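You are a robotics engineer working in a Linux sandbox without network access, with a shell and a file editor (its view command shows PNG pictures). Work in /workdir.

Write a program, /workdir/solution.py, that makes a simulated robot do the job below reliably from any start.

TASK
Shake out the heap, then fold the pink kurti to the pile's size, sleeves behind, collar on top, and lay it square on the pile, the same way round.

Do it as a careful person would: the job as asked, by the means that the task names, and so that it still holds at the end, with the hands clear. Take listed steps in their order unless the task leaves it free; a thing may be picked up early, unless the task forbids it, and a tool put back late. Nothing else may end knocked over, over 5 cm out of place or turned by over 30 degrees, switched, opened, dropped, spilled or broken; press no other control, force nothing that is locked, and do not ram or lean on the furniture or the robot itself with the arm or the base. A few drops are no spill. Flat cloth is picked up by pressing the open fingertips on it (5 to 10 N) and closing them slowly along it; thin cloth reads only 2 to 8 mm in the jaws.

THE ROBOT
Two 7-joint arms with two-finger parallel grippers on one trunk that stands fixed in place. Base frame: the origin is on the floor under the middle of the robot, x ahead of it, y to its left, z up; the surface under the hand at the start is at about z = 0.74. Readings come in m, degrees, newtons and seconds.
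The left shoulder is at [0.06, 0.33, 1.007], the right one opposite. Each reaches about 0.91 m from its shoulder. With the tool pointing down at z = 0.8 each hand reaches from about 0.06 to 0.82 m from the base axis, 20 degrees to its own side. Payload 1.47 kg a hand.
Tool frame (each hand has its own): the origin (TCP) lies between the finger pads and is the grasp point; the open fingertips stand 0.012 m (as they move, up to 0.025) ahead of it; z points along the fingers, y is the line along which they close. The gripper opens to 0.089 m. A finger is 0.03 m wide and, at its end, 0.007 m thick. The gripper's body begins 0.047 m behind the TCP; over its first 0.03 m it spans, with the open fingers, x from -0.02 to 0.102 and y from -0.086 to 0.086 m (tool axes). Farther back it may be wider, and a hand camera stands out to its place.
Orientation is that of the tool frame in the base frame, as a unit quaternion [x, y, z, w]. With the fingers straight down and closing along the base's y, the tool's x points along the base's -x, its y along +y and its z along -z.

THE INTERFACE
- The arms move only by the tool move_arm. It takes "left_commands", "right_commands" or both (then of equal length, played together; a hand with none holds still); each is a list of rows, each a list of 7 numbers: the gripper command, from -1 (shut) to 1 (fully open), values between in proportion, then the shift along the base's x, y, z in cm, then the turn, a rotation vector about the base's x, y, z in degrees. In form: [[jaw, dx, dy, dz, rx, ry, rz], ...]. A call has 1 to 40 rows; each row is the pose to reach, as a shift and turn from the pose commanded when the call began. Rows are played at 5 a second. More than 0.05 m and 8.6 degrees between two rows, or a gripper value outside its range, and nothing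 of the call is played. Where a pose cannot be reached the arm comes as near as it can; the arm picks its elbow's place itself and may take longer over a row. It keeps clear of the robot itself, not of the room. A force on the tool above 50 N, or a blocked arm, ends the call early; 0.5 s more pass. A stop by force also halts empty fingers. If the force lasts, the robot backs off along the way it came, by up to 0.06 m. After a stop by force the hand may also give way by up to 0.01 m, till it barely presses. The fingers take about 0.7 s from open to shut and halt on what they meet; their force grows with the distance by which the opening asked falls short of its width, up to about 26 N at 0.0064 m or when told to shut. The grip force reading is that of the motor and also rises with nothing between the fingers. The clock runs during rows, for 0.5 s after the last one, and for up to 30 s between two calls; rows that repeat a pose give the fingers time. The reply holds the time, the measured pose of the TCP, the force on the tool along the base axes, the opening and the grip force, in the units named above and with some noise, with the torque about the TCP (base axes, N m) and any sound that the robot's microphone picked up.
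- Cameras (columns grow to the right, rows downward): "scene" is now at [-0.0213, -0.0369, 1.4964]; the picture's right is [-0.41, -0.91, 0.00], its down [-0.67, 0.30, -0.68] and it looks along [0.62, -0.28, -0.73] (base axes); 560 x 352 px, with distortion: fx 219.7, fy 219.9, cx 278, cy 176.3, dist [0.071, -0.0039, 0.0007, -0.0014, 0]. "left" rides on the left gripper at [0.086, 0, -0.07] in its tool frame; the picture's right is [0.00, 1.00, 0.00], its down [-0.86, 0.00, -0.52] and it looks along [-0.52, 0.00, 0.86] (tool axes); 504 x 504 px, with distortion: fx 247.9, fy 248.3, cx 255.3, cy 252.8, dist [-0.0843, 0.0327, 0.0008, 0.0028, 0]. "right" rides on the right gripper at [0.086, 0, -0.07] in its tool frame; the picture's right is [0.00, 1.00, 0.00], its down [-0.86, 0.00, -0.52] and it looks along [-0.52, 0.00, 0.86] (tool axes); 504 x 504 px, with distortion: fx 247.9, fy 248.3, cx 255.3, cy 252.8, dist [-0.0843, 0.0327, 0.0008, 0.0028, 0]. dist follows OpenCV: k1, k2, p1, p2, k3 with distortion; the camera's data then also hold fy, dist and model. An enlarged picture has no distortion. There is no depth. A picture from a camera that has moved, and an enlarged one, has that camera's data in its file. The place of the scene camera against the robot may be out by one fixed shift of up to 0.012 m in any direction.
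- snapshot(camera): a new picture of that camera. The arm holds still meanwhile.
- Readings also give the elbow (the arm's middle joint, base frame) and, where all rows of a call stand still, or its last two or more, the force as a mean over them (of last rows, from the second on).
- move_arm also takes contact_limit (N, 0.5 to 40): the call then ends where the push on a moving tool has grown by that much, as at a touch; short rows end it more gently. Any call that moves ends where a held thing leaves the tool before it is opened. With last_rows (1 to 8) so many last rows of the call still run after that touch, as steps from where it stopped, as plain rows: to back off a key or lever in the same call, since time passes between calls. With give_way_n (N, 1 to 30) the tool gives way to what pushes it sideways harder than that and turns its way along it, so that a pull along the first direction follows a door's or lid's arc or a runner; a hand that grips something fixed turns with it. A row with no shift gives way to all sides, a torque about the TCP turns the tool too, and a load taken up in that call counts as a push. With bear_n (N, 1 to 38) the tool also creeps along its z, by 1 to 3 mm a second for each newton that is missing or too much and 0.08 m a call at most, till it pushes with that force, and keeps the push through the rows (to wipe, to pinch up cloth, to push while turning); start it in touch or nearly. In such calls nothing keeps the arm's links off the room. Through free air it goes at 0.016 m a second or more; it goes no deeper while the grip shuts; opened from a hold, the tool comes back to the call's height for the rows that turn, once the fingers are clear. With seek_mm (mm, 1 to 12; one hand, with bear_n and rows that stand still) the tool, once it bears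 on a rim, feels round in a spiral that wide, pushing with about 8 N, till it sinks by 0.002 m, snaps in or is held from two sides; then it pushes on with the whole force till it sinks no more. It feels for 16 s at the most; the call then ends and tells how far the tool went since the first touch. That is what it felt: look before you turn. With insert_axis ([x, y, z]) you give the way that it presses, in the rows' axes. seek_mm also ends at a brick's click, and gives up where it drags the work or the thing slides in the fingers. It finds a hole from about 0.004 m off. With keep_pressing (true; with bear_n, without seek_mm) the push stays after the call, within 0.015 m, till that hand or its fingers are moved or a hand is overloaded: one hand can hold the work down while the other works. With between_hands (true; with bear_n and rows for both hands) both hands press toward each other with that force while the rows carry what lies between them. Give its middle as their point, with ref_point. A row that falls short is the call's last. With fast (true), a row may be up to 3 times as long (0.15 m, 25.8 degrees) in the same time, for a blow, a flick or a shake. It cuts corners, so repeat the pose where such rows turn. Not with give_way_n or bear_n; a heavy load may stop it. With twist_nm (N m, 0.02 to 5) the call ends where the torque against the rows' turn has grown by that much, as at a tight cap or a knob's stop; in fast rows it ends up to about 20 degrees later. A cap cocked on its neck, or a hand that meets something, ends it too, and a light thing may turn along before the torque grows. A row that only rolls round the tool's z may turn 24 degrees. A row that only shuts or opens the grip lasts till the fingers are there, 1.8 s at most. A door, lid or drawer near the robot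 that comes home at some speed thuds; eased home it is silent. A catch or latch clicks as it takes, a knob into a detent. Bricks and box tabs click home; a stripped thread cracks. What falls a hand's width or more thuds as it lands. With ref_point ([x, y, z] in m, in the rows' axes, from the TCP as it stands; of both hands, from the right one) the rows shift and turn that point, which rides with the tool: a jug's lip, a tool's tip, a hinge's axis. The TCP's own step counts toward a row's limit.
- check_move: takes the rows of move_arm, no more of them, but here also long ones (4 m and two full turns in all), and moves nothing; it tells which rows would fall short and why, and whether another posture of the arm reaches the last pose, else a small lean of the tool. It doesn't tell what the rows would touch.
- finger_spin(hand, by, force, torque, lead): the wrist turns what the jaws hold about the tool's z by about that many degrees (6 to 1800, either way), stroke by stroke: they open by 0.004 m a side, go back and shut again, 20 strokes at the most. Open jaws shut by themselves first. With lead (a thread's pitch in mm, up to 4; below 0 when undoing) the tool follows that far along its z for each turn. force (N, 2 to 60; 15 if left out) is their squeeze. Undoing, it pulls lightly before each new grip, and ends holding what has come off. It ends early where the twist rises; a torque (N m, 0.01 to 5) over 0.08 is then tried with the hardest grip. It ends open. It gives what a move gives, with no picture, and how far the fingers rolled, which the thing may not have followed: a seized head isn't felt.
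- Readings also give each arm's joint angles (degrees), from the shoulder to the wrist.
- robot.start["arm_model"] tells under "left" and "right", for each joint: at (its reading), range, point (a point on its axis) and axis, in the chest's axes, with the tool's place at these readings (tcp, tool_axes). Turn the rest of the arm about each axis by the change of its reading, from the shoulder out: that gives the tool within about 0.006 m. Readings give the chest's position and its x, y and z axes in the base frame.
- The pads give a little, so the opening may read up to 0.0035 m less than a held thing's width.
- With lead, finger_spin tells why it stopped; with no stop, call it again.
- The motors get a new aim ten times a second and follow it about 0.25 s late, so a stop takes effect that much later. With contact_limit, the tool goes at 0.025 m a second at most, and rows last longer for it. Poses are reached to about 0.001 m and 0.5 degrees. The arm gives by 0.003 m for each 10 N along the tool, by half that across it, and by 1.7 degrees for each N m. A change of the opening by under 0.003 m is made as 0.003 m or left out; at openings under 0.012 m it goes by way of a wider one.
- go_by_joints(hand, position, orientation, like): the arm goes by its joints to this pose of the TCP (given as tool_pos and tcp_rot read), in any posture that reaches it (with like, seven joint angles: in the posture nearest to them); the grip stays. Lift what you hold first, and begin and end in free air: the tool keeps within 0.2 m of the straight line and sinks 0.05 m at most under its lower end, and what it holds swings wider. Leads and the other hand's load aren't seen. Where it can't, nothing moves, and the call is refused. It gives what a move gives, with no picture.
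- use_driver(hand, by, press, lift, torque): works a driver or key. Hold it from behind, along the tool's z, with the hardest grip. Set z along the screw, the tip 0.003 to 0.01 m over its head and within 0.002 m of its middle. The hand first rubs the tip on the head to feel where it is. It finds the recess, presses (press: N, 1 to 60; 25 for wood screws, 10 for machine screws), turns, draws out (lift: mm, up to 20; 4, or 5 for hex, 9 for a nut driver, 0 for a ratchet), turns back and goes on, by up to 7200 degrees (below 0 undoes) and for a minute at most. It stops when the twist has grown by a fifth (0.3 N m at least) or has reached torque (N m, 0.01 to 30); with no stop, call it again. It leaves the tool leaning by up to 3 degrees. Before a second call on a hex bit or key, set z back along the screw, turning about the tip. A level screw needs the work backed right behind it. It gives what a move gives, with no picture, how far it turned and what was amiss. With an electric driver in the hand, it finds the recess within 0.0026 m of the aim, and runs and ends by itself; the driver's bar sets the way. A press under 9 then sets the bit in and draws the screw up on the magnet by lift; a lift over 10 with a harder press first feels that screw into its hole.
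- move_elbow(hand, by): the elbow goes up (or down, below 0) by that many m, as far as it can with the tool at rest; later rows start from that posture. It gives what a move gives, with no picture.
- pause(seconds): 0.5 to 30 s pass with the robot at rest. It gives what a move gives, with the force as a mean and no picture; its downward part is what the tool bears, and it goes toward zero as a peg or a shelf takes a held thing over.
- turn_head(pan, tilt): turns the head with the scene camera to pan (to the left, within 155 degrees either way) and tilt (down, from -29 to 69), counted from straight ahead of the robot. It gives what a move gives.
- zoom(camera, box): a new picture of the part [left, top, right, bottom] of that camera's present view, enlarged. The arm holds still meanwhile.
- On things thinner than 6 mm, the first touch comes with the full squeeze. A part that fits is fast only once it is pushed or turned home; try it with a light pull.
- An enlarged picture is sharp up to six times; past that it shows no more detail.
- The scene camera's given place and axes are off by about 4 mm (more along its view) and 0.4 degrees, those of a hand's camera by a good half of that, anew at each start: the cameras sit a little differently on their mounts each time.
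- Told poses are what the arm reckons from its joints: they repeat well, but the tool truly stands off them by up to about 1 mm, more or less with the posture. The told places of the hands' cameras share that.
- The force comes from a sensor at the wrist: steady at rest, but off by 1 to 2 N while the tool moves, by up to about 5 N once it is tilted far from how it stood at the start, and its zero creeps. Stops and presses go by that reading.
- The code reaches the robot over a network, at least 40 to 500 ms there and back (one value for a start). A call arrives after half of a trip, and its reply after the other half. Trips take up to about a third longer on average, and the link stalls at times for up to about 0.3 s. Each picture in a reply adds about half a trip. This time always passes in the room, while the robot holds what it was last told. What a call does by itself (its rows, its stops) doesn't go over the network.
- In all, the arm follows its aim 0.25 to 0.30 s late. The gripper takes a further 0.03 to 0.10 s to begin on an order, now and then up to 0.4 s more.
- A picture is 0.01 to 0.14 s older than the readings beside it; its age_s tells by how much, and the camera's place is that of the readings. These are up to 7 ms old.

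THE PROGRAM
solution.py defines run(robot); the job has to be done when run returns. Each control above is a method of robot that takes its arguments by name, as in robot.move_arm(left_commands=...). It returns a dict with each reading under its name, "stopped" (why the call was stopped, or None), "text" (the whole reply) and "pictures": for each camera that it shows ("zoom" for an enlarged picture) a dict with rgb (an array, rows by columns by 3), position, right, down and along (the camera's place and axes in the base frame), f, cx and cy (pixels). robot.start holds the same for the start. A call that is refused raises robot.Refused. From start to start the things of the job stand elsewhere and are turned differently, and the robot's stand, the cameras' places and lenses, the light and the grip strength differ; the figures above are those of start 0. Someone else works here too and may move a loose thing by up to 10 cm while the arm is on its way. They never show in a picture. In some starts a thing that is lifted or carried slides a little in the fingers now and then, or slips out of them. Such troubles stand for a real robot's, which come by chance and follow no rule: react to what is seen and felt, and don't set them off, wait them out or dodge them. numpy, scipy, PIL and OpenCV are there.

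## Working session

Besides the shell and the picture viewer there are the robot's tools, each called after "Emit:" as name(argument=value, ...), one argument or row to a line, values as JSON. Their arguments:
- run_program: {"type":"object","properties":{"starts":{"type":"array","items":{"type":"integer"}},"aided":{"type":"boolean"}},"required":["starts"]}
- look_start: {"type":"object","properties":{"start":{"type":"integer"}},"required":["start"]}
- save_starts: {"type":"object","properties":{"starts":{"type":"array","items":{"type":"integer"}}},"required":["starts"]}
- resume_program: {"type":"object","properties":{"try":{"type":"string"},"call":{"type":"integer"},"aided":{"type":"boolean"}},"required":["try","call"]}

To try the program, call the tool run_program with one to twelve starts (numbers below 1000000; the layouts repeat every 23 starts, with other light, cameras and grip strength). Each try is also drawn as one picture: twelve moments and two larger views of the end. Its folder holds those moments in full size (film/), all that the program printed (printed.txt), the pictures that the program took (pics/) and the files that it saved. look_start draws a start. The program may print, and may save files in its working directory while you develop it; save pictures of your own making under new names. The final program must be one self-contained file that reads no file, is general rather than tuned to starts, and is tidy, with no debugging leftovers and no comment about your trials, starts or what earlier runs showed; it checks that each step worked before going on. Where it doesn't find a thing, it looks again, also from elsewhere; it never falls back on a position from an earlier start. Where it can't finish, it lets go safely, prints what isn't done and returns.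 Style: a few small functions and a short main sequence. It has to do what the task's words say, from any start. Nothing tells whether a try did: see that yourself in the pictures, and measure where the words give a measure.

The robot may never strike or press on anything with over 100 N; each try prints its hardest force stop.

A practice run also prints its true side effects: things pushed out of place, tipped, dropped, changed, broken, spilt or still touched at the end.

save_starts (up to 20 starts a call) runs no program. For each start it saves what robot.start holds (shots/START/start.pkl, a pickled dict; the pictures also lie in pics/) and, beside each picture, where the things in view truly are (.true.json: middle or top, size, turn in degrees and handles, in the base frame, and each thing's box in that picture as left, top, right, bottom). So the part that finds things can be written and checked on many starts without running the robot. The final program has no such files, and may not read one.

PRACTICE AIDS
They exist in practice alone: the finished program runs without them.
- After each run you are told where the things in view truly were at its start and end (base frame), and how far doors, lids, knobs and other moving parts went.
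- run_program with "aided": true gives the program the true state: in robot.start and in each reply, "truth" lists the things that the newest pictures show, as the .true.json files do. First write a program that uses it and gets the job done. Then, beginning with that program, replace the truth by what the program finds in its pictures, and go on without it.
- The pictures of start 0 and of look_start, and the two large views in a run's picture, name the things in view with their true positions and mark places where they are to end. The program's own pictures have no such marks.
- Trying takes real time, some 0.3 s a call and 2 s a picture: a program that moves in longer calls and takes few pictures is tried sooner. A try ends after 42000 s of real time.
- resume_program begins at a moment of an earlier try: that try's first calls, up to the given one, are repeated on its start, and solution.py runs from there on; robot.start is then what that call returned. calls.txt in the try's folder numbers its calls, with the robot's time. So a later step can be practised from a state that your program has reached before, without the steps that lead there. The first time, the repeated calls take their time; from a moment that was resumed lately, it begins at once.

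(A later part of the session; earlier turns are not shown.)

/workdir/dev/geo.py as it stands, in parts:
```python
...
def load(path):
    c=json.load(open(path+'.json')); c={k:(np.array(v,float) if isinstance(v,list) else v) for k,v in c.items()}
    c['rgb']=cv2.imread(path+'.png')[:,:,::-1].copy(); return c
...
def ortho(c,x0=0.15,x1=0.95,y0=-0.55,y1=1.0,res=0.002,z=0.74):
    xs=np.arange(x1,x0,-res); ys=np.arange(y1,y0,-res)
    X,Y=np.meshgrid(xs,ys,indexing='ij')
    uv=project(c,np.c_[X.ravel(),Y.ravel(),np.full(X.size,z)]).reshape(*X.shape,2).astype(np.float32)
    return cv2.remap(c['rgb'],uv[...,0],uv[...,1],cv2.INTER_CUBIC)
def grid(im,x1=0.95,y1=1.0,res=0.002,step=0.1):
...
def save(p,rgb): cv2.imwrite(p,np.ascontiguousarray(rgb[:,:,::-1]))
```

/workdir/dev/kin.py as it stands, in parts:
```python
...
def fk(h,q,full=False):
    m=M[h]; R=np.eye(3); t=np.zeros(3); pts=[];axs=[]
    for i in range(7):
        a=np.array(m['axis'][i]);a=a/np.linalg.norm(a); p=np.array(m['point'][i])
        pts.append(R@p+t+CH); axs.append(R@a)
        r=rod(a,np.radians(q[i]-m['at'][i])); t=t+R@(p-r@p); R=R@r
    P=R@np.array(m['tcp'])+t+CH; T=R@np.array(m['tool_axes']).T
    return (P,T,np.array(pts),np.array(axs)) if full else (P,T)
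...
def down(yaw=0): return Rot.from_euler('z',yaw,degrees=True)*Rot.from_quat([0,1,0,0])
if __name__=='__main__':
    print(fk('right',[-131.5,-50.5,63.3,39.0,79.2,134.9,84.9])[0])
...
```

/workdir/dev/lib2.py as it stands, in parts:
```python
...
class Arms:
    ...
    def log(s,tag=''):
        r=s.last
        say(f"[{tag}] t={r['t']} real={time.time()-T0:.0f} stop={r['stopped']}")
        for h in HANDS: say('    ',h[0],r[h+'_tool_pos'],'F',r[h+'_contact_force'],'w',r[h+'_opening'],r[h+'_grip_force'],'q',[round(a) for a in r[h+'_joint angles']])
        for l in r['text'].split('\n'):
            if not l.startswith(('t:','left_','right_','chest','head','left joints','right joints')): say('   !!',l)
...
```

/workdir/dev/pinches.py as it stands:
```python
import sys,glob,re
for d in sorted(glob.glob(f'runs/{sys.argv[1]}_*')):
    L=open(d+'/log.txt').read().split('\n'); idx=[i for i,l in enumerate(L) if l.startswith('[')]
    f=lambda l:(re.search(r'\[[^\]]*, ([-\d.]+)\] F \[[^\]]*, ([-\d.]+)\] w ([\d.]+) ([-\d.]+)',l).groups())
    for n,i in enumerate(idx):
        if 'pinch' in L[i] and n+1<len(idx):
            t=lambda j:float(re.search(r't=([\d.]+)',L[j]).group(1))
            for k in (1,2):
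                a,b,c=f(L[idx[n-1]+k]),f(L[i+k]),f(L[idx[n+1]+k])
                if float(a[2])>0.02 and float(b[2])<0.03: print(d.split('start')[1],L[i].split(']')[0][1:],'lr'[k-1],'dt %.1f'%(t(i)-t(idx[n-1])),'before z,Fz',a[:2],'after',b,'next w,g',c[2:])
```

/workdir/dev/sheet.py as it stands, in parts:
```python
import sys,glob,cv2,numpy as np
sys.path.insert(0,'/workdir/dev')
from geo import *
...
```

View /workdir/viz/a.png

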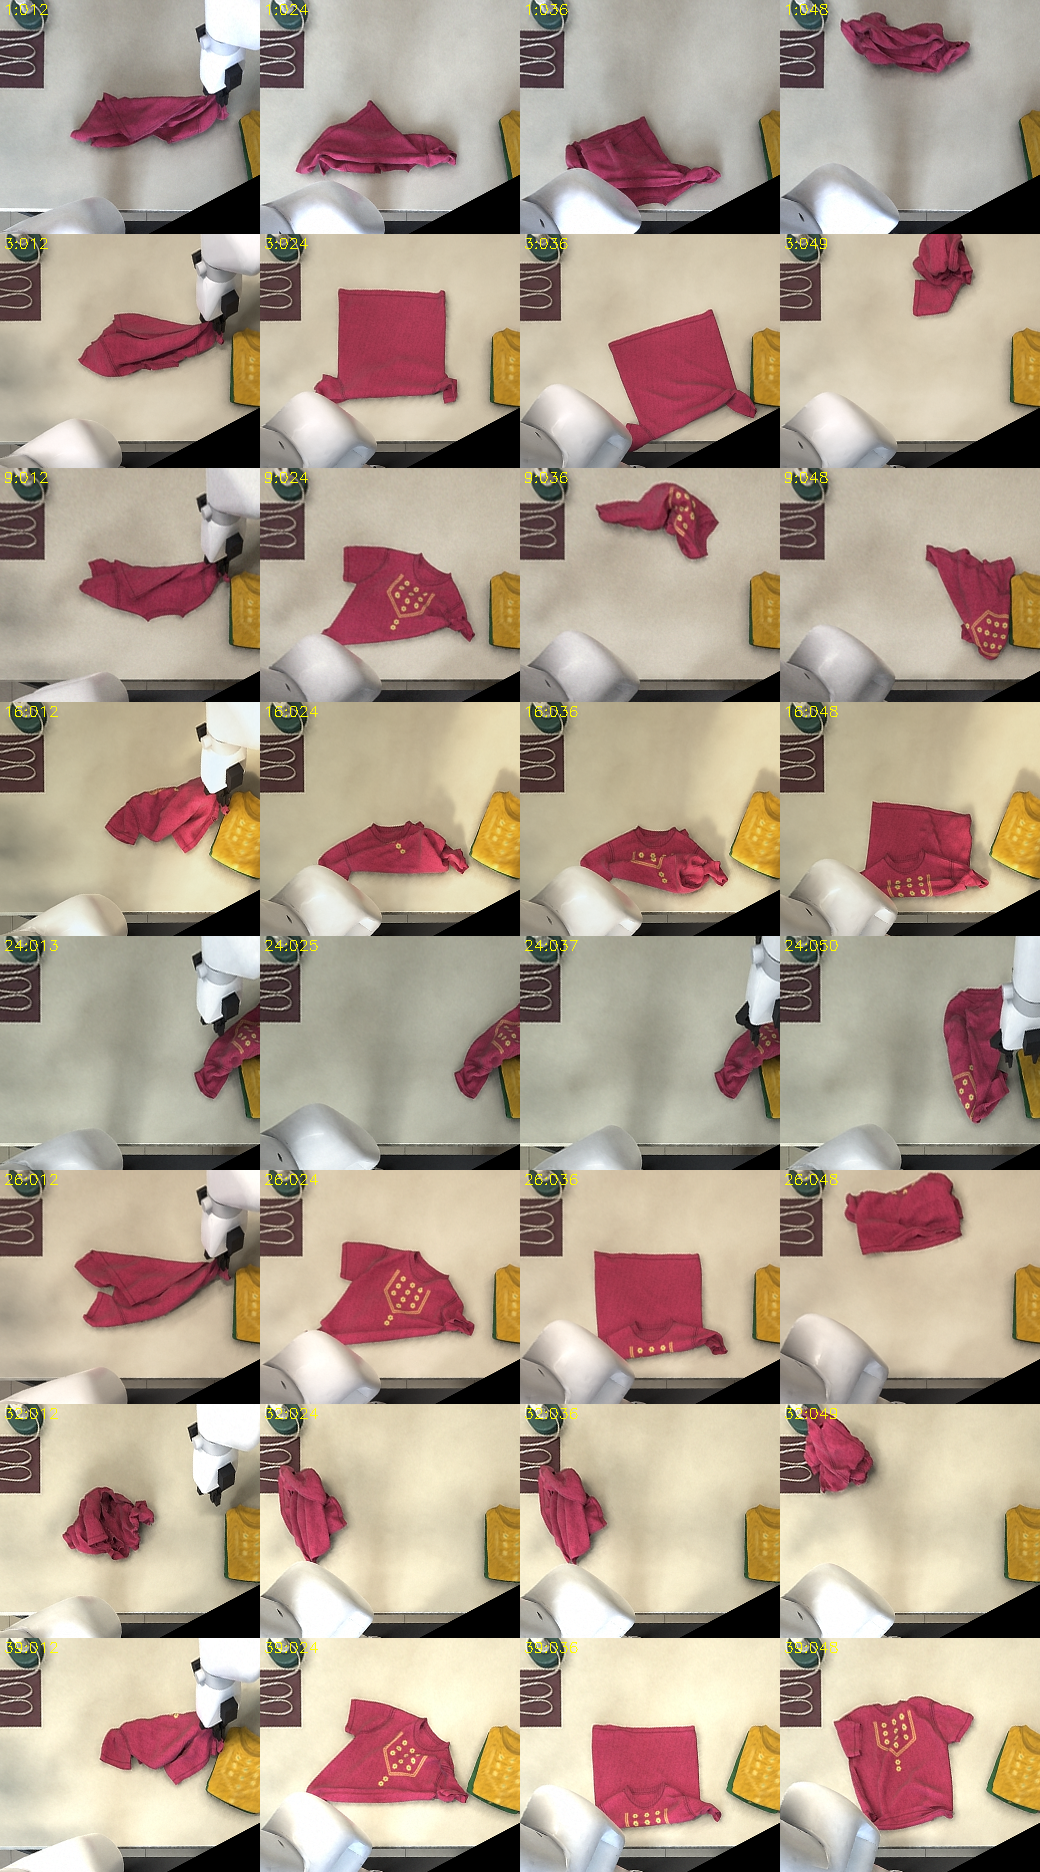

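View /workdir/start0/pics/000_scene.png

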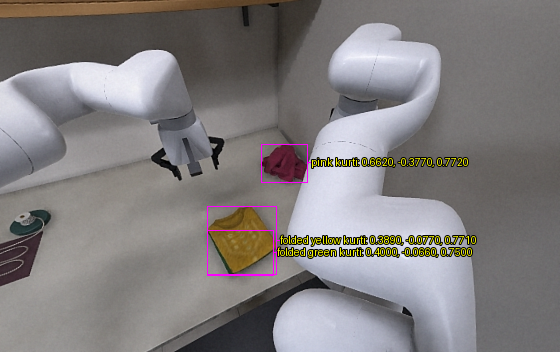

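```bash
cd /workdir; python3 dev/pinches.py 008 | head -50; python3 dev/pinches.py 007 | head -20; ls runs/*/pics/*right.png runs/*/pics/*left.png | grep -v 000_ | head -40
```

```text
1 S1 pinch r dt 11.4 before z,Fz ('0.7745', '4.2') after ('0.7697', '12.1', '0.0036', '5.2') next w,g ('0.0032', '3.6')
1 tip pinch l dt 3.3 before z,Fz ('0.7726', '1.9') after ('0.772', '7.6', '0.004', '24.8') next w,g ('0.0036', '24.2')
1 pair pinch l dt 7.7 before z,Fz ('0.7716', '6.5') after ('0.7744', '7.2', '0.0068', '4.3') next w,g ('0.008', '7.9')
1 pair pinch r dt 7.7 before z,Fz ('0.772', '-0.3') after ('0.7694', '7.3', '0.0052', '15.5') next w,g ('0.0052', '15.6')
1 pair pinch l dt 11.3 before z,Fz ('0.7699', '0.7') after ('0.7687', '7.2', '0.0036', '21.5') next w,g ('0.0036', '20.8')
1 pair pinch r dt 11.3 before z,Fz ('0.7715', '5.5') after ('0.7699', '7.2', '0.0024', '3.9') next w,g ('0.002', '3.3')
16 S1 pinch r dt 7.2 before z,Fz ('0.7742', '4.1') after ('0.7702', '6.0', '0.0041', '27.6') next w,g ('0.0032', '27.8')
16 tip pinch l dt 3.4 before z,Fz ('0.7717', '-0.3') after ('0.7669', '6.1', '0.0036', '27.6') next w,g ('0.0036', '27.6')
16 pair pinch l dt 1.8 before z,Fz ('0.8261', '-0.5') after ('0.8228', '-0.1', '0.0', '22.5') next w,g ('0.0', '22.3')
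16 pair pinch r dt 1.8 before z,Fz ('0.8207', '-4.0') after ('0.8211', '0.3', '0.0', '22.4') next w,g ('0.0', '22.0')
16 pair pinch l dt 3.0 before z,Fz ('0.7723', '0.0') after ('0.7672', '6.6', '0.0036', '27.8') next w,g ('0.0036', '27.9')
16 pair pinch r dt 3.0 before z,Fz ('0.7715', '0.3') after ('0.7685', '7.4', '0.0043', '28.1') next w,g ('0.0041', '28.1')
24 S1 pinch r dt 11.2 before z,Fz ('0.7741', '4.4') after ('0.7702', '7.6', '0.0047', '2.5') next w,g ('0.0', '17.0')
24 tip pinch l dt 1.8 before z,Fz ('0.9266', '0.2') after ('0.9223', '0.0', '0.0', '17.1') next w,g ('0.0', '16.4')
24 pair pinch l dt 1.8 before z,Fz ('0.8584', '-5.2') after ('0.8539', '-1.0', '0.0', '17.3') next w,g ('0.0', '17.1')
24 pair pinch r dt 1.8 before z,Fz ('0.8408', '5.2') after ('0.8364', '1.2', '0.0', '16.7') next w,g ('0.0', '16.4')
24 pair pinch l dt 3.8 before z,Fz ('0.8241', '0.1') after ('0.7929', '0.1', '0.0', '15.8') next w,g ('0.0', '16.2')
24 pair pinch r dt 3.8 before z,Fz ('0.8266', '0.1') after ('0.8095', '7.9', '0.0023', '15.6') next w,g ('0.0021', '15.7')
26 S1 pinch r dt 7.8 before z,Fz ('0.7745', '4.9') after ('0.7701', '6.0', '0.0033', '24.0') next w,g ('0.0026', '23.8')
26 tip pinch l dt 11.5 before z,Fz ('0.7715', '0.4') after ('0.7671', '7.0', '0.0063', '3.0') next w,g ('0.004', '23.6')
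26 pair pinch l dt 7.1 before z,Fz ('0.7681', '0.4') after ('0.7662', '7.5', '0.0043', '5.4') next w,g ('0.0043', '5.7')
26 pair pinch r dt 7.1 before z,Fz ('0.7716', '0.3') after ('0.767', '8.9', '0.0076', '5.2') next w,g ('0.0069', '3.8')
26 pair pinch l dt 7.5 before z,Fz ('0.7675', '0.3') after ('0.7668', '6.9', '0.0079', '5.5') next w,g ('0.004', '23.6')
26 pair pinch r dt 7.5 before z,Fz ('0.7678', '-0.1') after ('0.7663', '6.8', '0.0033', '23.9') next w,g ('0.0026', '24.5')
3 S1 pinch r dt 2.8 before z,Fz ('0.7739', '5.7') after ('0.7695', '6.4', '0.0036', '20.1') next w,g ('0.0032', '19.6')
3 tip pinch l dt 2.8 before z,Fz ('0.7717', '0.8') after ('0.7683', '7.8', '0.0036', '19.8') next w,g ('0.0036', '20.1')
3 pair pinch l dt 7.8 before z,Fz ('0.7684', '1.1') after ('0.7686', '7.1', '0.0048', '20.5') next w,g ('0.0052', '20.1')
3 pair pinch r dt 7.8 before z,Fz ('0.7729', '1.0') after ('0.7695', '6.8', '0.0071', '3.8') next w,g ('0.0043', '19.5')
3 pair pinch l dt 11.2 before z,Fz ('0.7721', '0.2') after ('0.7662', '6.1', '0.0', '9.7') next w,g ('0.0', '9.9')
3 pair pinch r dt 11.2 before z,Fz ('0.764', '5.4') after ('0.7663', '7.1', '0.0052', '3.5') next w,g ('0.0048', '2.8')
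32 S1 pinch r dt 7.8 before z,Fz ('0.7738', '2.3') after ('0.769', '7.9', '0.0056', '4.8') next w,g ('0.0', '20.9')
32 tip pinch l dt 7.9 before z,Fz ('0.7716', '-0.1') after ('0.7666', '6.2', '0.0041', '3.7') next w,g ('0.0019', '27.0')
32 pair pinch l dt 1.7 before z,Fz ('0.8727', '-0.1') after ('0.8693', '-0.1', '0.0163', '0.1') next w,g ('0.0', '21.5')
32 pair pinch r dt 1.7 before z,Fz ('0.8739', '-1.4') after ('0.8738', '-1.3', '0.0166', '0.1') next w,g ('0.0', '21.8')
32 pair pinch l dt 11.3 before z,Fz ('0.8126', '-0.7') after ('0.7849', '6.3', '0.0067', '3.3') next w,g ('0.003', '26.9')
32 pair pinch r dt 11.3 before z,Fz ('0.7913', '-0.2') after ('0.7909', '3.0', '0.0', '22.4') next w,g ('0.0', '21.8')
39 S1 pinch r dt 7.8 before z,Fz ('0.7749', '4.1') after ('0.7703', '6.3', '0.0036', '28.0') next w,g ('0.0032', '28.1')
39 tip pinch l dt 2.8 before z,Fz ('0.7716', '0.5') after ('0.7675', '6.1', '0.0044', '27.7') next w,g ('0.004', '27.8')
39 pair pinch l dt 11.2 before z,Fz ('0.7682', '0.1') after ('0.7672', '6.1', '0.0048', '5.8') next w,g ('0.0052', '6.6')
39 pair pinch r dt 11.2 before z,Fz ('0.7737', '4.3') after ('0.7683', '6.0', '0.0076', '6.5') next w,g ('0.0068', '3.8')
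39 pair pinch l dt 3.0 before z,Fz ('0.7677', '0.4') after ('0.7669', '7.4', '0.0036', '22.5') next w,g ('0.0036', '21.7')
39 pair pinch r dt 3.0 before z,Fz ('0.7705', '-0.4') after ('0.767', '6.6', '0.0028', '22.4') next w,g ('0.0024', '21.3')
9 S1 pinch r dt 3.6 before z,Fz ('0.7751', '4.8') after ('0.7709', '6.9', '0.0041', '27.8') next w,g ('0.0031', '27.9')
9 tip pinch l dt 6.8 before z,Fz ('0.7726', '0.6') after ('0.7671', '6.6', '0.0036', '5.2') next w,g ('0.0041', '5.2')
9 pair pinch l dt 6.8 before z,Fz ('0.7677', '0.7') after ('0.7683', '7.1', '0.0031', '25.6') next w,g ('0.0031', '25.0')
9 pair pinch r dt 6.8 before z,Fz ('0.7736', '3.6') after ('0.7722', '7.0', '0.0079', '9.1') next w,g ('0.0077', '8.3')
9 pair pinch l dt 2.6 before z,Fz ('0.7737', '2.5') after ('0.7787', '6.8', '0.0108', '26.5') next w,g ('0.0', '22.3')
9 pair pinch r dt 2.6 before z,Fz ('0.7743', '11.3') after ('0.7815', '12.6', '0.0079', '23.7') next w,g ('0.0024', '7.1')
1 pinch r dt 3.2 before z,Fz ('0.7702', '2.8') after ('0.7707', '7.4', '0.0044', '24.7') next w,g ('0.004', '25.4')
11 pinch r dt 7.9 before z,Fz ('0.7677', '2.7') after ('0.7694', '7.0', '0.004', '7.8') next w,g ('0.004', '8.2')
16 pinch r dt 7.2 before z,Fz ('0.77', '2.2') after ('0.7702', '7.0', '0.0043', '7.3') next w,g ('0.0041', '6.1')
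3 pinch r dt 7.4 before z,Fz ('0.7697', '3.4') after ('0.7707', '8.0', '0.0052', '4.1') next w,g ('0.0048', '3.2')
4 pinch r dt 3.8 before z,Fz ('0.7708', '3.1') after ('0.7717', '6.5', '0.0037', '27.6') next w,g ('0.0037', '28.1')
5 pinch r dt 2.3 before z,Fz ('0.8571', '-0.1') after ('0.8499', '0.0', '0.0', '22.5') next w,g ('0.0', '22.6')
6 pinch r dt 3.5 before z,Fz ('0.7841', '-0.2') after ('0.7687', '6.6', '0.0', '21.2') next w,g ('0.0', '21.6')
9 pinch r dt 7.4 before z,Fz ('0.7708', '2.4') after ('0.7704', '7.1', '0.0048', '4.9') next w,g ('0.0043', '4.0')
runs/004_start0/pics/002_right.png
runs/005_start0/pics/014_left.png
runs/005_start0/pics/015_right.png
runs/005_start0/pics/018_left.png
runs/005_start0/pics/023_right.png
runs/006_start1/pics/003_right.png
runs/006_start3/pics/003_right.png
runs/006_start4/pics/003_right.png
runs/007_start1/pics/005_right.png
runs/007_start11/pics/005_right.png
runs/007_start16/pics/005_right.png
runs/007_start3/pics/005_right.png
runs/007_start4/pics/005_right.png
runs/007_start5/pics/005_right.png
runs/007_start6/pics/005_right.png
runs/007_start9/pics/005_right.png
runs/008_start1/pics/050_left.png
runs/008_start16/pics/050_left.png
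runs/008_start24/pics/052_left.png
runs/008_start26/pics/050_left.png
runs/008_start3/pics/051_left.png
runs/008_start32/pics/051_left.png
runs/008_start39/pics/050_left.png
runs/008_start9/pics/050_left.png
```

```bash
cd /workdir; python3 - <<'E'
import sys; sys.path.insert(0,'dev')
from geo import *
import json,glob
ims=[]
for s in range(0,23,2):
    c=load(f'shots/{s}/pics/000_right')
    ims.append(cv2.resize(c['rgb'],(252,252)))
save('viz/a.png',np.vstack([np.hstack(ims[:6]),np.hstack(ims[6:])]))
import pickle
for s in range(23):
    r=pickle.load(open(f'shots/{s}/start.pkl','rb'))
    t=[x for x in json.load(open(f'shots/{s}/pics/000_scene.true.json')) if x['name']=='pink kurti']
    print(s,r['right_tool_pos'],r['right_joint angles'],r['left_tool_pos'],t[0]['centre'] if t else None,t[0]['own_corners'][2] if t else None)
E
```

```text
Traceback (most recent call last):
  File "<stdin>", line 12, in <module>
TypeError: string indices must be integers, not 'str'
```

```bash
cd /workdir; python3 - <<'E'
import sys; sys.path.insert(0,'dev')
from geo import *
import json,glob,pickle
print(open('shots/0/pics/000_scene.true.json').read()[:1800].replace('\n','').replace('  ',''))
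ims=[cv2.imread(f)[:,:,::-1] for f in sorted(glob.glob('runs/007*/pics/005_right.png'))[:4]+sorted(glob.glob('runs/008*/pics/05*_left.png'))[4:8]]
ims=[cv2.resize(i,(400,400)) for i in ims]
save('viz/b.png',np.vstack([np.hstack(ims[:4]),np.hstack(ims[4:])]))
for s in range(23):
    r=pickle.load(open(f'shots/{s}/start.pkl','rb'))
    print(s,r['right_tool_pos'],r['right_joint angles'],r['left_tool_pos'])
E
```

```text
{"time_s": 0.0, "things": [{"name": "pink kurti", "centre": [0.662, -0.377, 0.772], "corners": [[0.542, -0.419, 0.748], [0.613, -0.474, 0.742], [0.765, -0.311, 0.743], [0.717, -0.278, 0.744]], "top_z": 0.851, "own_corners": [[0.661, -0.298, 0.741], [0.666, -0.371, 0.741], [0.562, -0.422, 0.741], [0.742, -0.326, 0.741]], "lies_open": 0.21, "neck": [0.636, -0.46, 0.745], "box": [261, 144, 307, 182]}, {"name": "folded yellow kurti", "centre": [0.389, -0.077, 0.771], "size": [0.189, 0.229, 0.021], "yaw": -81.0, "tilt": 0, "foot_top_z": [0.761, 0.782], "box": [207, 206, 276, 274]}, {"name": "folded green kurti", "centre": [0.4, -0.066, 0.75], "size": [0.189, 0.229, 0.021], "yaw": -83.0, "tilt": 0, "foot_top_z": [0.738, 0.762], "box": [207, 230, 273, 275]}]}
0 [0.2947, -0.3567, 1.1065] [-66.2, -59.1, 28.5, 129.3, 25.0, 104.9, 136.2] [0.4628, -0.0131, 1.0621]
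1 [0.2866, -0.3635, 1.0722] [-57.1, -58.9, 25.8, 137.3, 22.1, 98.2, 140.2] [0.4612, -0.0374, 0.9824]
2 [0.2667, -0.3781, 1.0153] [-55.9, -64.0, 25.6, 149.2, 22.9, 92.2, 136.8] [0.387, -0.0599, 1.0985]
3 [0.3621, -0.3926, 1.11] [-59.8, -40.1, 30.7, 121.7, 19.3, 94.0, 146.0] [0.4627, 0.0037, 1.0529]
4 [0.3776, -0.3776, 1.072] [-57.3, -39.6, 33.9, 127.0, 20.8, 87.7, 149.2] [0.4619, -0.0271, 1.0699]
5 [0.3719, -0.3834, 1.0725] [-58.2, -40.6, 33.3, 127.6, 20.9, 88.0, 147.6] [0.4601, -0.0521, 0.9823]
6 [0.272, -0.3747, 1.0211] [-55.5, -63.1, 26.0, 147.8, 23.0, 92.5, 138.0] [0.458, -0.064, 0.9824]
7 [0.2961, -0.3556, 1.0947] [-66.0, -60.1, 29.3, 131.5, 25.9, 103.6, 136.2] [0.463, -0.0047, 1.1058]
8 [0.3029, -0.3494, 1.0141] [-64.2, -65.7, 36.1, 145.0, 32.6, 94.9, 135.6] [0.4966, 0.0026, 1.0593]
9 [0.3783, -0.3768, 1.0623] [-57.0, -39.9, 34.4, 128.7, 21.2, 86.1, 149.0] [0.3876, -0.0566, 1.0767]
10 [0.2755, -0.3721, 1.0709] [-58.6, -60.3, 24.6, 138.3, 21.5, 98.9, 137.7] [0.4623, -0.0219, 1.0846]
11 [0.3896, -0.3987, 1.0959] [-61.1, -35.4, 34.4, 120.6, 19.1, 89.8, 148.0] [0.4624, -0.0031, 1.0715]
12 [0.3843, -0.3901, 1.0929] [-60.2, -37.2, 34.1, 122.2, 19.9, 89.9, 148.1] [0.39, -0.0454, 1.0717]
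13 [0.2629, -0.3808, 1.0909] [-61.7, -60.7, 22.5, 135.6, 20.1, 102.3, 134.3] [0.4622, -0.0325, 1.0299]
14 [0.4124, -0.4111, 1.092] [-70.4, -33.3, 41.5, 117.4, 21.4, 88.9, 145.6] [0.3908, -0.0164, 1.1042]
15 [0.3186, -0.3359, 1.0672] [-65.6, -61.1, 34.8, 134.1, 30.5, 100.4, 139.1] [0.3875, -0.0576, 1.0865]
16 [0.2843, -0.3656, 1.0699] [-57.2, -59.3, 25.6, 137.9, 22.1, 98.0, 139.8] [0.4909, -0.0189, 1.0454]
17 [0.2954, -0.356, 1.0325] [-65.8, -65.6, 33.6, 142.6, 30.5, 97.7, 134.0] [0.526, -0.0226, 1.0122]
18 [0.3049, -0.3488, 1.062] [-67.5, -63.3, 33.2, 136.5, 30.2, 101.0, 135.1] [0.4626, -0.0051, 1.1054]
19 [0.2779, -0.3701, 1.0601] [-58.1, -60.9, 25.5, 140.2, 22.3, 97.5, 138.0] [0.3883, -0.0488, 1.0896]
20 [0.2851, -0.3641, 1.1089] [-65.2, -58.9, 26.5, 129.8, 23.3, 105.0, 135.5] [0.3859, -0.0686, 1.0564]
21 [0.3027, -0.407, 1.0277] [-59.0, -53.0, 27.4, 142.9, 21.5, 87.0, 137.1] [0.4621, -0.0304, 1.0192]
22 [0.311, -0.343, 1.0819] [-65.0, -59.9, 32.4, 132.3, 28.2, 101.6, 138.9] [0.39, -0.0333, 1.099]
```

View /workdir/viz/a.png

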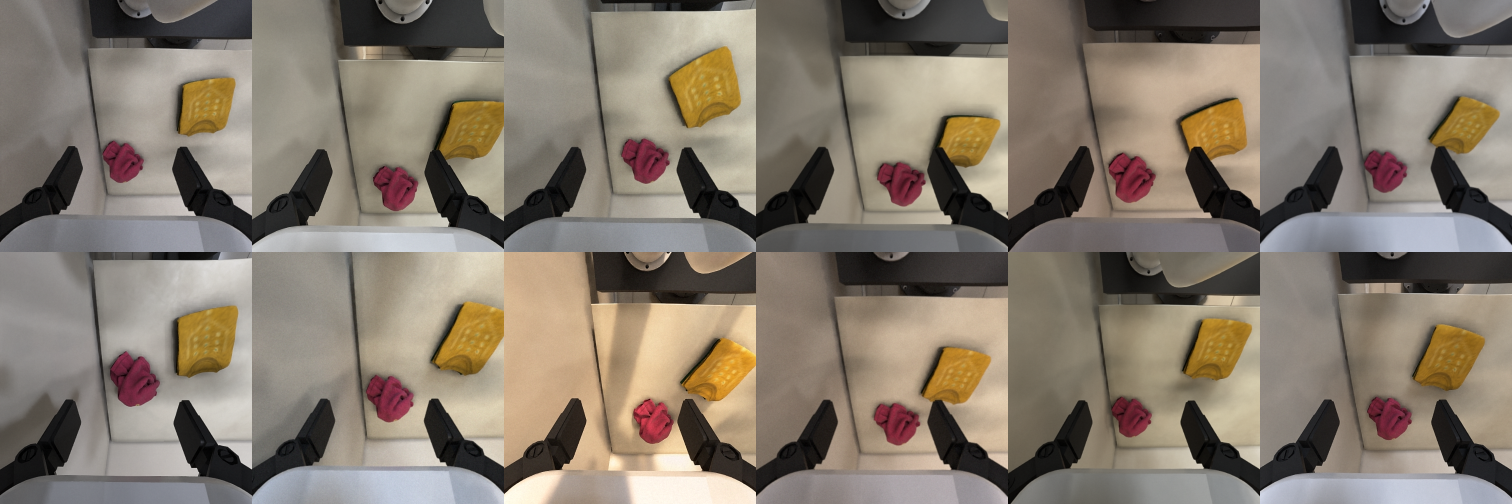

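View /workdir/viz/b.png

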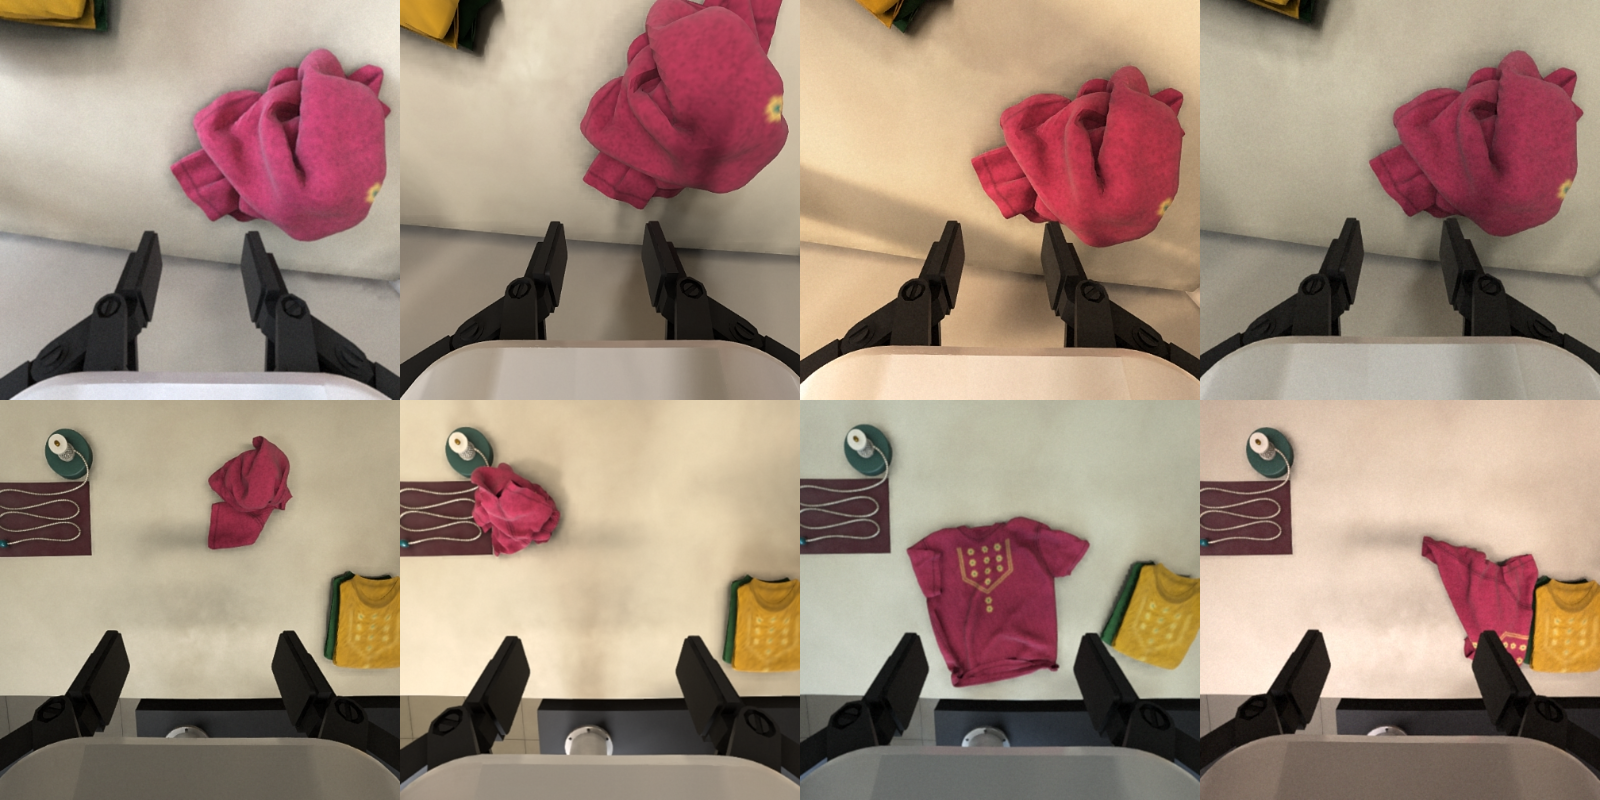

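```bash
cd /workdir; cat > /tmp/col.py <<'E'
import sys; sys.path.insert(0,'dev')
from geo import *
import glob
fs=sorted(glob.glob('runs/008*/pics/05*_left.png'))+[f'shots/{s}/pics/000_right.png' for s in (2,8,16,21)]
rows=[]
H=[]
for f in fs:
    c=load(f[:-4]); im=ortho(c,0.2,0.95,-0.48,0.8,0.002).astype(np.float32)
    im=cv2.GaussianBlur(im,(0,0),0.8)
    ok=im.sum(2)>250; w=np.median(im[ok],0)
    n=(im+4)/(w+4)
    a=np.log(n[...,0]/n[...,1]); b=np.log(n[...,2]/n[...,1])
    m=im.sum(2)>40
    h,_,_=np.histogram2d(b[m],a[m],bins=[np.linspace(-2.5,1.5,241),np.linspace(-1.5,2.5,241)])
    h=np.clip(np.log1p(h)*60,0,255).astype(np.uint8)[::-1]; h=cv2.cvtColor(h,cv2.COLOR_GRAY2RGB)
    for v in (0,0.5,1,1.5): cv2.line(h,(int((v+1.5)*60),0),(int((v+1.5)*60),240),(255,0,0),1)
    for v in (-1,0,1): cv2.line(h,(0,int(240-(v+2.5)*60)),(240,int(240-(v+2.5)*60)),(0,128,255),1)
    H.append(h)
save('viz/a.png',np.vstack([np.hstack(H[:6]),np.hstack(H[6:])]))
ims=[]
for f in ['runs/008_start39/pics/050_left','runs/008_start39/pics/024_zoom','runs/008_start26/pics/024_zoom']:
    ims.append(grid(ortho(load(f),0.2,0.72,0.0,0.58,0.001,0.744),0.72,0.58,0.001))
save('viz/b.png',np.hstack(ims))
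E
python3 /tmp/col.py
```

```text
(no output)
```

View /workdir/viz/a.png

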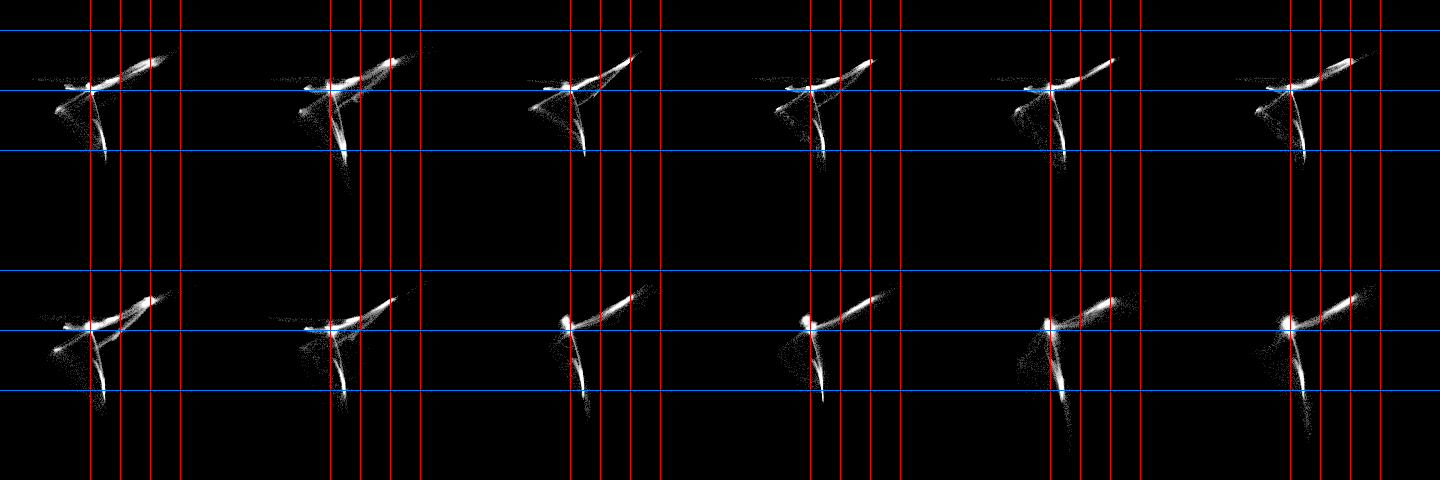

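View /workdir/viz/b.png

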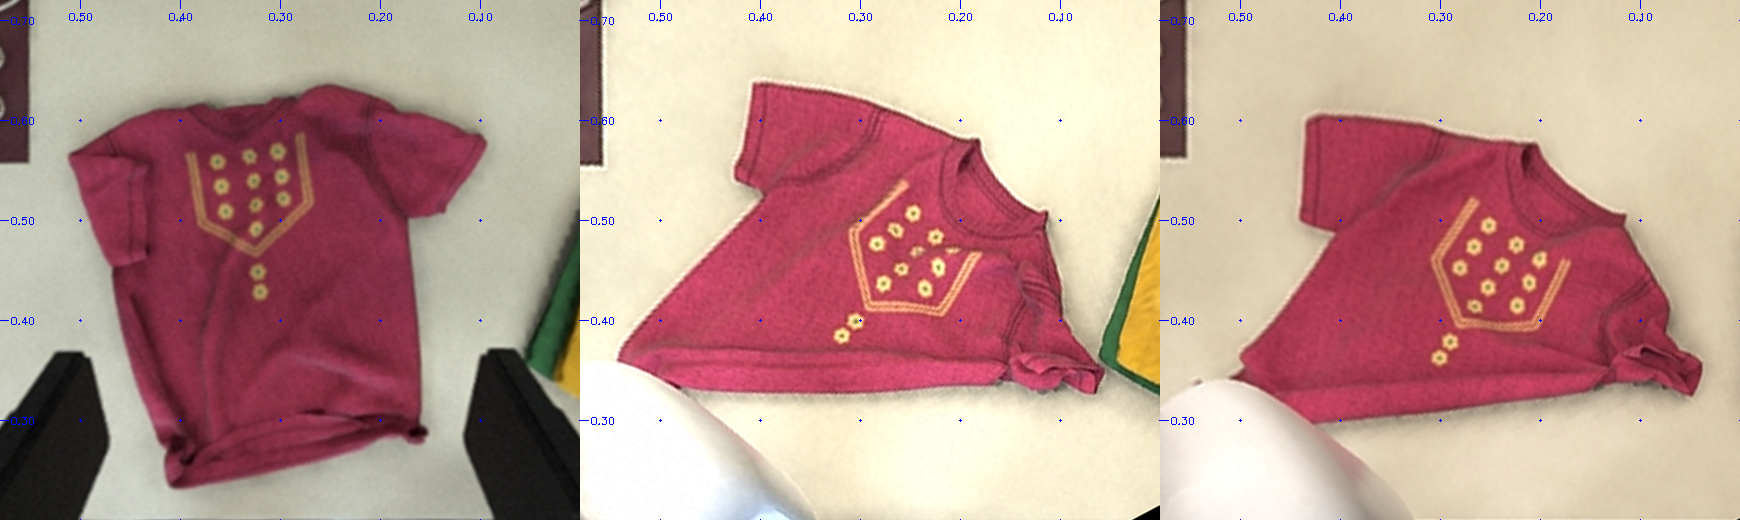

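```bash
cd /workdir; cat > dev/elbow.py <<'E'
import sys,re,glob; sys.path.insert(0,'/workdir/dev')
from kin import *
def clear(q):
    P,T,pts,axs=fk('right',q,True)
    e=pts[3]; w=pts[5]
    return P,e,w,axs[3]
if __name__=='__main__':
  for d in sys.argv[1:]:
    L=open(d+'/log.txt').read().split('\n'); print(d)
    for i,l in enumerate(L):
        if l.startswith('['):
            q=eval(L[i+2].split(' q ')[1]); P,e,w,a=clear(q)
            print('%-22s'%l.split(']')[0],P.round(2),'el',e.round(2),'wr',w.round(2),'ax4',a.round(2),q,l.split('stop=')[1][:20].replace('None',''))
E
python3 dev/elbow.py runs/008_start39 | head -24; python3 dev/elbow.py runs/007_start5 runs/007_start4 runs/007_start6| cut -c1-190 | head -40; python3 - <<'E'
import pickle,numpy as np
M=pickle.load(open('/workdir/shots/0/start.pkl','rb'))['arm_model']
print(M['right']['range'],M['left']['range'])
E
```

```text
runs/008_start39
[unwind                [ 0.45 -0.22  1.  ] el [ 0.04 -0.3   1.3 ] wr [ 0.38 -0.23  1.24] ax4 [-0.21  0.97 -0.12] [-14, -15, 27, 126, 7, 68, 9] 
[S1 over               [ 0.57 -0.28  0.87] el [ 0.2  -0.34  1.27] wr [ 0.5  -0.25  1.12] ax4 [-0.2   0.97  0.14] [-14, 18, 27, 112, -27, 58, 28] 
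[S1 low                [ 0.57 -0.28  0.77] el [ 0.25 -0.34  1.24] wr [ 0.51 -0.26  1.02] ax4 [-0.16  0.97  0.18] [-10, 29, 22, 114, -35, 47, 35] 
[S1 pinch              [ 0.57 -0.28  0.77] el [ 0.25 -0.34  1.24] wr [ 0.51 -0.26  1.02] ax4 [-0.16  0.97  0.18] [-10, 29, 22, 115, -36, 46, 36] 
[lift                  [0.43 0.42 1.24] el [ 0.2  -0.15  1.19] wr [0.35 0.17 1.24] ax4 [-0.88  0.36  0.31] [46, 42, 28, 57, -48, 11, 35] 
[drag                  [0.48 0.02 0.82] el [ 0.24 -0.27  1.24] wr [ 0.44 -0.04  1.07] ax4 [-0.62  0.73  0.29] [9, 30, 35, 107, -22, 51, 24] 
[tip over              [0.47 0.02 0.82] el [ 0.24 -0.27  1.24] wr [ 0.43 -0.04  1.07] ax4 [-0.62  0.73  0.29] [9, 30, 35, 108, -22, 51, 24] 
[tip low               [0.47 0.02 0.82] el [ 0.24 -0.27  1.24] wr [ 0.43 -0.04  1.07] ax4 [-0.62  0.73  0.29] [9, 30, 35, 108, -22, 50, 24] 
[tip pinch             [0.47 0.02 0.82] el [ 0.24 -0.27  1.24] wr [ 0.43 -0.04  1.07] ax4 [-0.62  0.73  0.29] [9, 30, 35, 108, -22, 51, 24] 
[first lift            [0.68 0.07 1.12] el [ 0.25 -0.25  1.22] wr [ 0.53 -0.05  1.29] ax4 [-0.61  0.74  0.27] [15, 34, 29, 61, -20, 57, 42] 
[first lay             [0.34 0.07 0.78] el [ 0.2  -0.24  1.26] wr [ 0.31 -0.01  1.02] ax4 [-0.78  0.59  0.22] [22, 24, 33, 125, -23, 36, 72] 
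[first release         [0.33 0.07 0.88] el [ 0.14 -0.27  1.29] wr [0.3  0.   1.12] ax4 [-0.83  0.55  0.12] [17, 11, 40, 122, -10, 49, 63] 
[park                  [ 0.45 -0.22  1.  ] el [ 0.04 -0.31  1.3 ] wr [ 0.38 -0.24  1.24] ax4 [-0.23  0.97 -0.07] [-2, -14, 16, 126, 4, 68, -8] 
[pair over             [0.34 0.09 0.88] el [ 0.16 -0.26  1.28] wr [0.31 0.02 1.12] ax4 [-0.83  0.54  0.16] [20, 15, 38, 118, -12, 50, 17] 
[pair low              [0.34 0.08 0.77] el [ 0.21 -0.23  1.25] wr [0.32 0.01 1.02] ax4 [-0.78  0.58  0.23] [25, 27, 31, 121, -22, 38, 24] 
[pair pinch            [0.35 0.08 0.76] el [ 0.21 -0.23  1.24] wr [0.32 0.01 1.01] ax4 [-0.77  0.6   0.23] [25, 28, 30, 121, -23, 37, 25] 
[second lift           [0.68 0.09 1.15] el [ 0.23 -0.25  1.23] wr [ 0.51 -0.04  1.3 ] ax4 [-0.62  0.76  0.19] [20, 31, 22, 63, -16, 50, 41] 
[second lay            [0.28 0.09 0.78] el [ 0.17 -0.22  1.26] wr [0.26 0.02 1.02] ax4 [-0.85  0.49  0.18] [34, 22, 28, 127, -17, 34, 75] 
[second release        [0.28 0.09 0.87] el [ 0.12 -0.26  1.29] wr [0.25 0.02 1.12] ax4 [-0.89  0.46  0.09] [30, 9, 33, 124, -6, 48, 67] 
[park                  [ 0.45 -0.22  1.  ] el [ 0.04 -0.33  1.3 ] wr [ 0.37 -0.24  1.25] ax4 [-0.26  0.97 -0.03] [9, -14, 6, 126, 2, 68, -5] 
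[pair over             [0.53 0.16 0.87] el [ 0.26 -0.17  1.15] wr [0.48 0.1  1.12] ax4 [-0.72  0.64  0.28] [35, 51, 21, 60, -17, 72, -36] 
[pair low              [0.53 0.16 0.76] el [ 0.28 -0.16  1.12] wr [0.49 0.1  1.01] ax4 [-0.68  0.68  0.28] [35, 58, 19, 65, -19, 60, -35] 
[pair pinch            [0.52 0.17 0.77] el [ 0.27 -0.16  1.12] wr [0.48 0.1  1.01] ax4 [-0.69  0.67  0.29] [35, 58, 20, 65, -19, 60, -35] 
runs/007_start5
[unwind                [ 0.45 -0.25  1.  ] el [ 0.03 -0.3   1.3 ] wr [ 0.38 -0.26  1.24] ax4 [-0.14  0.98 -0.12] [-16, -16, 25, 127, 7, 68, 5] 
[over                  [ 0.61 -0.37  0.92] el [ 0.19 -0.36  1.27] wr [ 0.53 -0.37  1.17] ax4 [0.05 0.99 0.11] [-22, 18, 20, 103, -8, 59, -98] stopped in row 5 (ri
[near                  [ 0.61 -0.36  0.91] el [ 0.2  -0.36  1.27] wr [ 0.53 -0.36  1.15] ax4 [0.03 0.99 0.11] [-21, 19, 20, 104, -8, 57, -96] stopped in row 2 (ri
[touch                 [ 0.62 -0.35  0.86] el [ 0.22 -0.36  1.26] wr [ 0.53 -0.35  1.1 ] ax4 [0.03 1.   0.08] [-14, 22, 13, 108, -8, 48, -96] stopped in row 2 (ri
[pinch                 [ 0.62 -0.35  0.85] el [ 0.22 -0.36  1.26] wr [ 0.53 -0.35  1.09] ax4 [0.03 1.   0.09] [-14, 23, 13, 108, -8, 47, -96] 
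[lift                  [0.45 0.2  1.38] el [ 0.1  -0.29  1.3 ] wr [ 0.3  -0.01  1.37] ax4 [-0.81  0.59  0.01] [2, 1, 52, 90, 2, 14, -3] 
[shake                 [0.45 0.2  1.38] el [ 0.1  -0.29  1.3 ] wr [ 0.3  -0.01  1.37] ax4 [-0.81  0.59  0.01] [-1, 1, 55, 90, 3, 14, -4] 
runs/007_start4
[unwind                [ 0.45 -0.25  1.  ] el [ 0.03 -0.3   1.3 ] wr [ 0.37 -0.26  1.25] ax4 [-0.14  0.98 -0.12] [-16, -17, 25, 127, 7, 68, 6] 
[over                  [ 0.62 -0.38  0.91] el [ 0.21 -0.37  1.26] wr [ 0.54 -0.38  1.15] ax4 [0.06 0.99 0.12] [-22, 21, 20, 101, -9, 59, -98] stopped in row 5 (ri
[near                  [ 0.62 -0.37  0.9 ] el [ 0.21 -0.36  1.26] wr [ 0.54 -0.37  1.14] ax4 [0.05 0.99 0.09] [-16, 21, 14, 102, -6, 57, -99] stopped in row 2 (ri
[touch                 [ 0.63 -0.36  0.77] el [ 0.26 -0.37  1.22] wr [ 0.54 -0.36  1.02] ax4 [0.07 0.99 0.11] [-14, 33, 12, 107, -11, 39, -96] stopped in row 4 (ri
[pinch                 [ 0.63 -0.36  0.77] el [ 0.26 -0.37  1.22] wr [ 0.54 -0.36  1.02] ax4 [0.07 0.99 0.11] [-14, 33, 12, 107, -11, 38, -96] 
[lift                  [ 0.62 -0.35  0.77] el [ 0.26 -0.37  1.22] wr [ 0.54 -0.36  1.01] ax4 [0.05 0.99 0.12] [-14, 33, 13, 108, -10, 39, -96] stopped in row 2 (ri
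[shake                 [ 0.63 -0.36  0.77] el [ 0.26 -0.37  1.22] wr [ 0.54 -0.36  1.02] ax4 [0.07 0.99 0.11] [-14, 33, 12, 107, -11, 38, -96] stopped in row 2 (ri
runs/007_start6
[unwind                [ 0.45 -0.25  1.  ] el [ 0.03 -0.3   1.3 ] wr [ 0.38 -0.26  1.25] ax4 [-0.14  0.98 -0.1 ] [-13, -16, 22, 127, 6, 69, 6] 
[over                  [ 0.6  -0.35  0.9 ] el [ 0.2  -0.35  1.27] wr [ 0.53 -0.35  1.15] ax4 [0.01 1.   0.09] [-16, 18, 16, 106, -6, 57, -99] 
[near                  [ 0.6  -0.35  0.81] el [ 0.23 -0.37  1.25] wr [ 0.53 -0.36  1.06] ax4 [0.05 0.99 0.13] [-18, 26, 17, 110, -10, 46, -96] stopped in row 3 (ri
[touch                 [ 0.6  -0.35  0.78] el [ 0.24 -0.36  1.24] wr [ 0.52 -0.35  1.03] ax4 [0.04 1.   0.08] [-11, 28, 10, 112, -8, 41, -97] stopped in row 2 (ri
[pinch                 [ 0.6  -0.34  0.77] el [ 0.25 -0.36  1.23] wr [ 0.52 -0.35  1.02] ax4 [0.04 1.   0.09] [-11, 30, 10, 112, -8, 38, -97] 
[lift                  [0.45 0.2  1.38] el [ 0.1  -0.29  1.3 ] wr [ 0.3  -0.01  1.37] ax4 [-0.81  0.59  0.01] [1, 1, 53, 91, 3, 13, -4] 
[shake                 [0.45 0.2  1.38] el [ 0.1  -0.29  1.3 ] wr [ 0.3  -0.01  1.37] ax4 [-0.81  0.59  0.02] [-7, 1, 61, 91, 2, 13, -4] 
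[[-175.0, 175.0], [-116.0, 118.0], [-175.0, 175.0], [-3.0, 181.0], [-175.0, 175.0], [-95.0, 178.0], [-175.0, 175.0]] [[-175.0, 175.0], [-116.0, 118.0], [-175.0, 175.0], [-3.0, 181.0], [-175.0, 175.0], [-95.0, 178.0], [-175.0, 175.0]]
```

```bash
cd /workdir; cat > /tmp/heap.py <<'E'
import sys; sys.path.insert(0,'dev')
from geo import *
ims=[]
for s in range(23):
    c=load(f'shots/{s}/pics/000_right')
    t=[x for x in json.load(open(f'shots/{s}/pics/000_right.true.json'))['things'] if x['name']=='pink kurti']
    if not t: print(s,'none'); continue
    t=t[0]; x,y,_=t['centre']
    im=ortho(c,x-0.17,x+0.17,y-0.17,y+0.13,0.0014,0.745).copy()
    p=t['own_corners'][2]; cv2.circle(im,(int((y+0.13-p[1])/0.0014),int((x+0.17-p[0])/0.0014)),3,(0,255,255),-1)
    cv2.putText(im,'%d %.2f %.2f'%(s,p[0],p[1]),(3,14),0,0.5,(0,0,255),1)
    ims.append(im[:240,:212])
ims+=[ims[0]*0]*(24-len(ims))
save('viz/a.png',np.vstack([np.hstack(ims[i:i+8]) for i in (0,8,16)]))
E
python3 /tmp/heap.py
```

```text
(no output)
```

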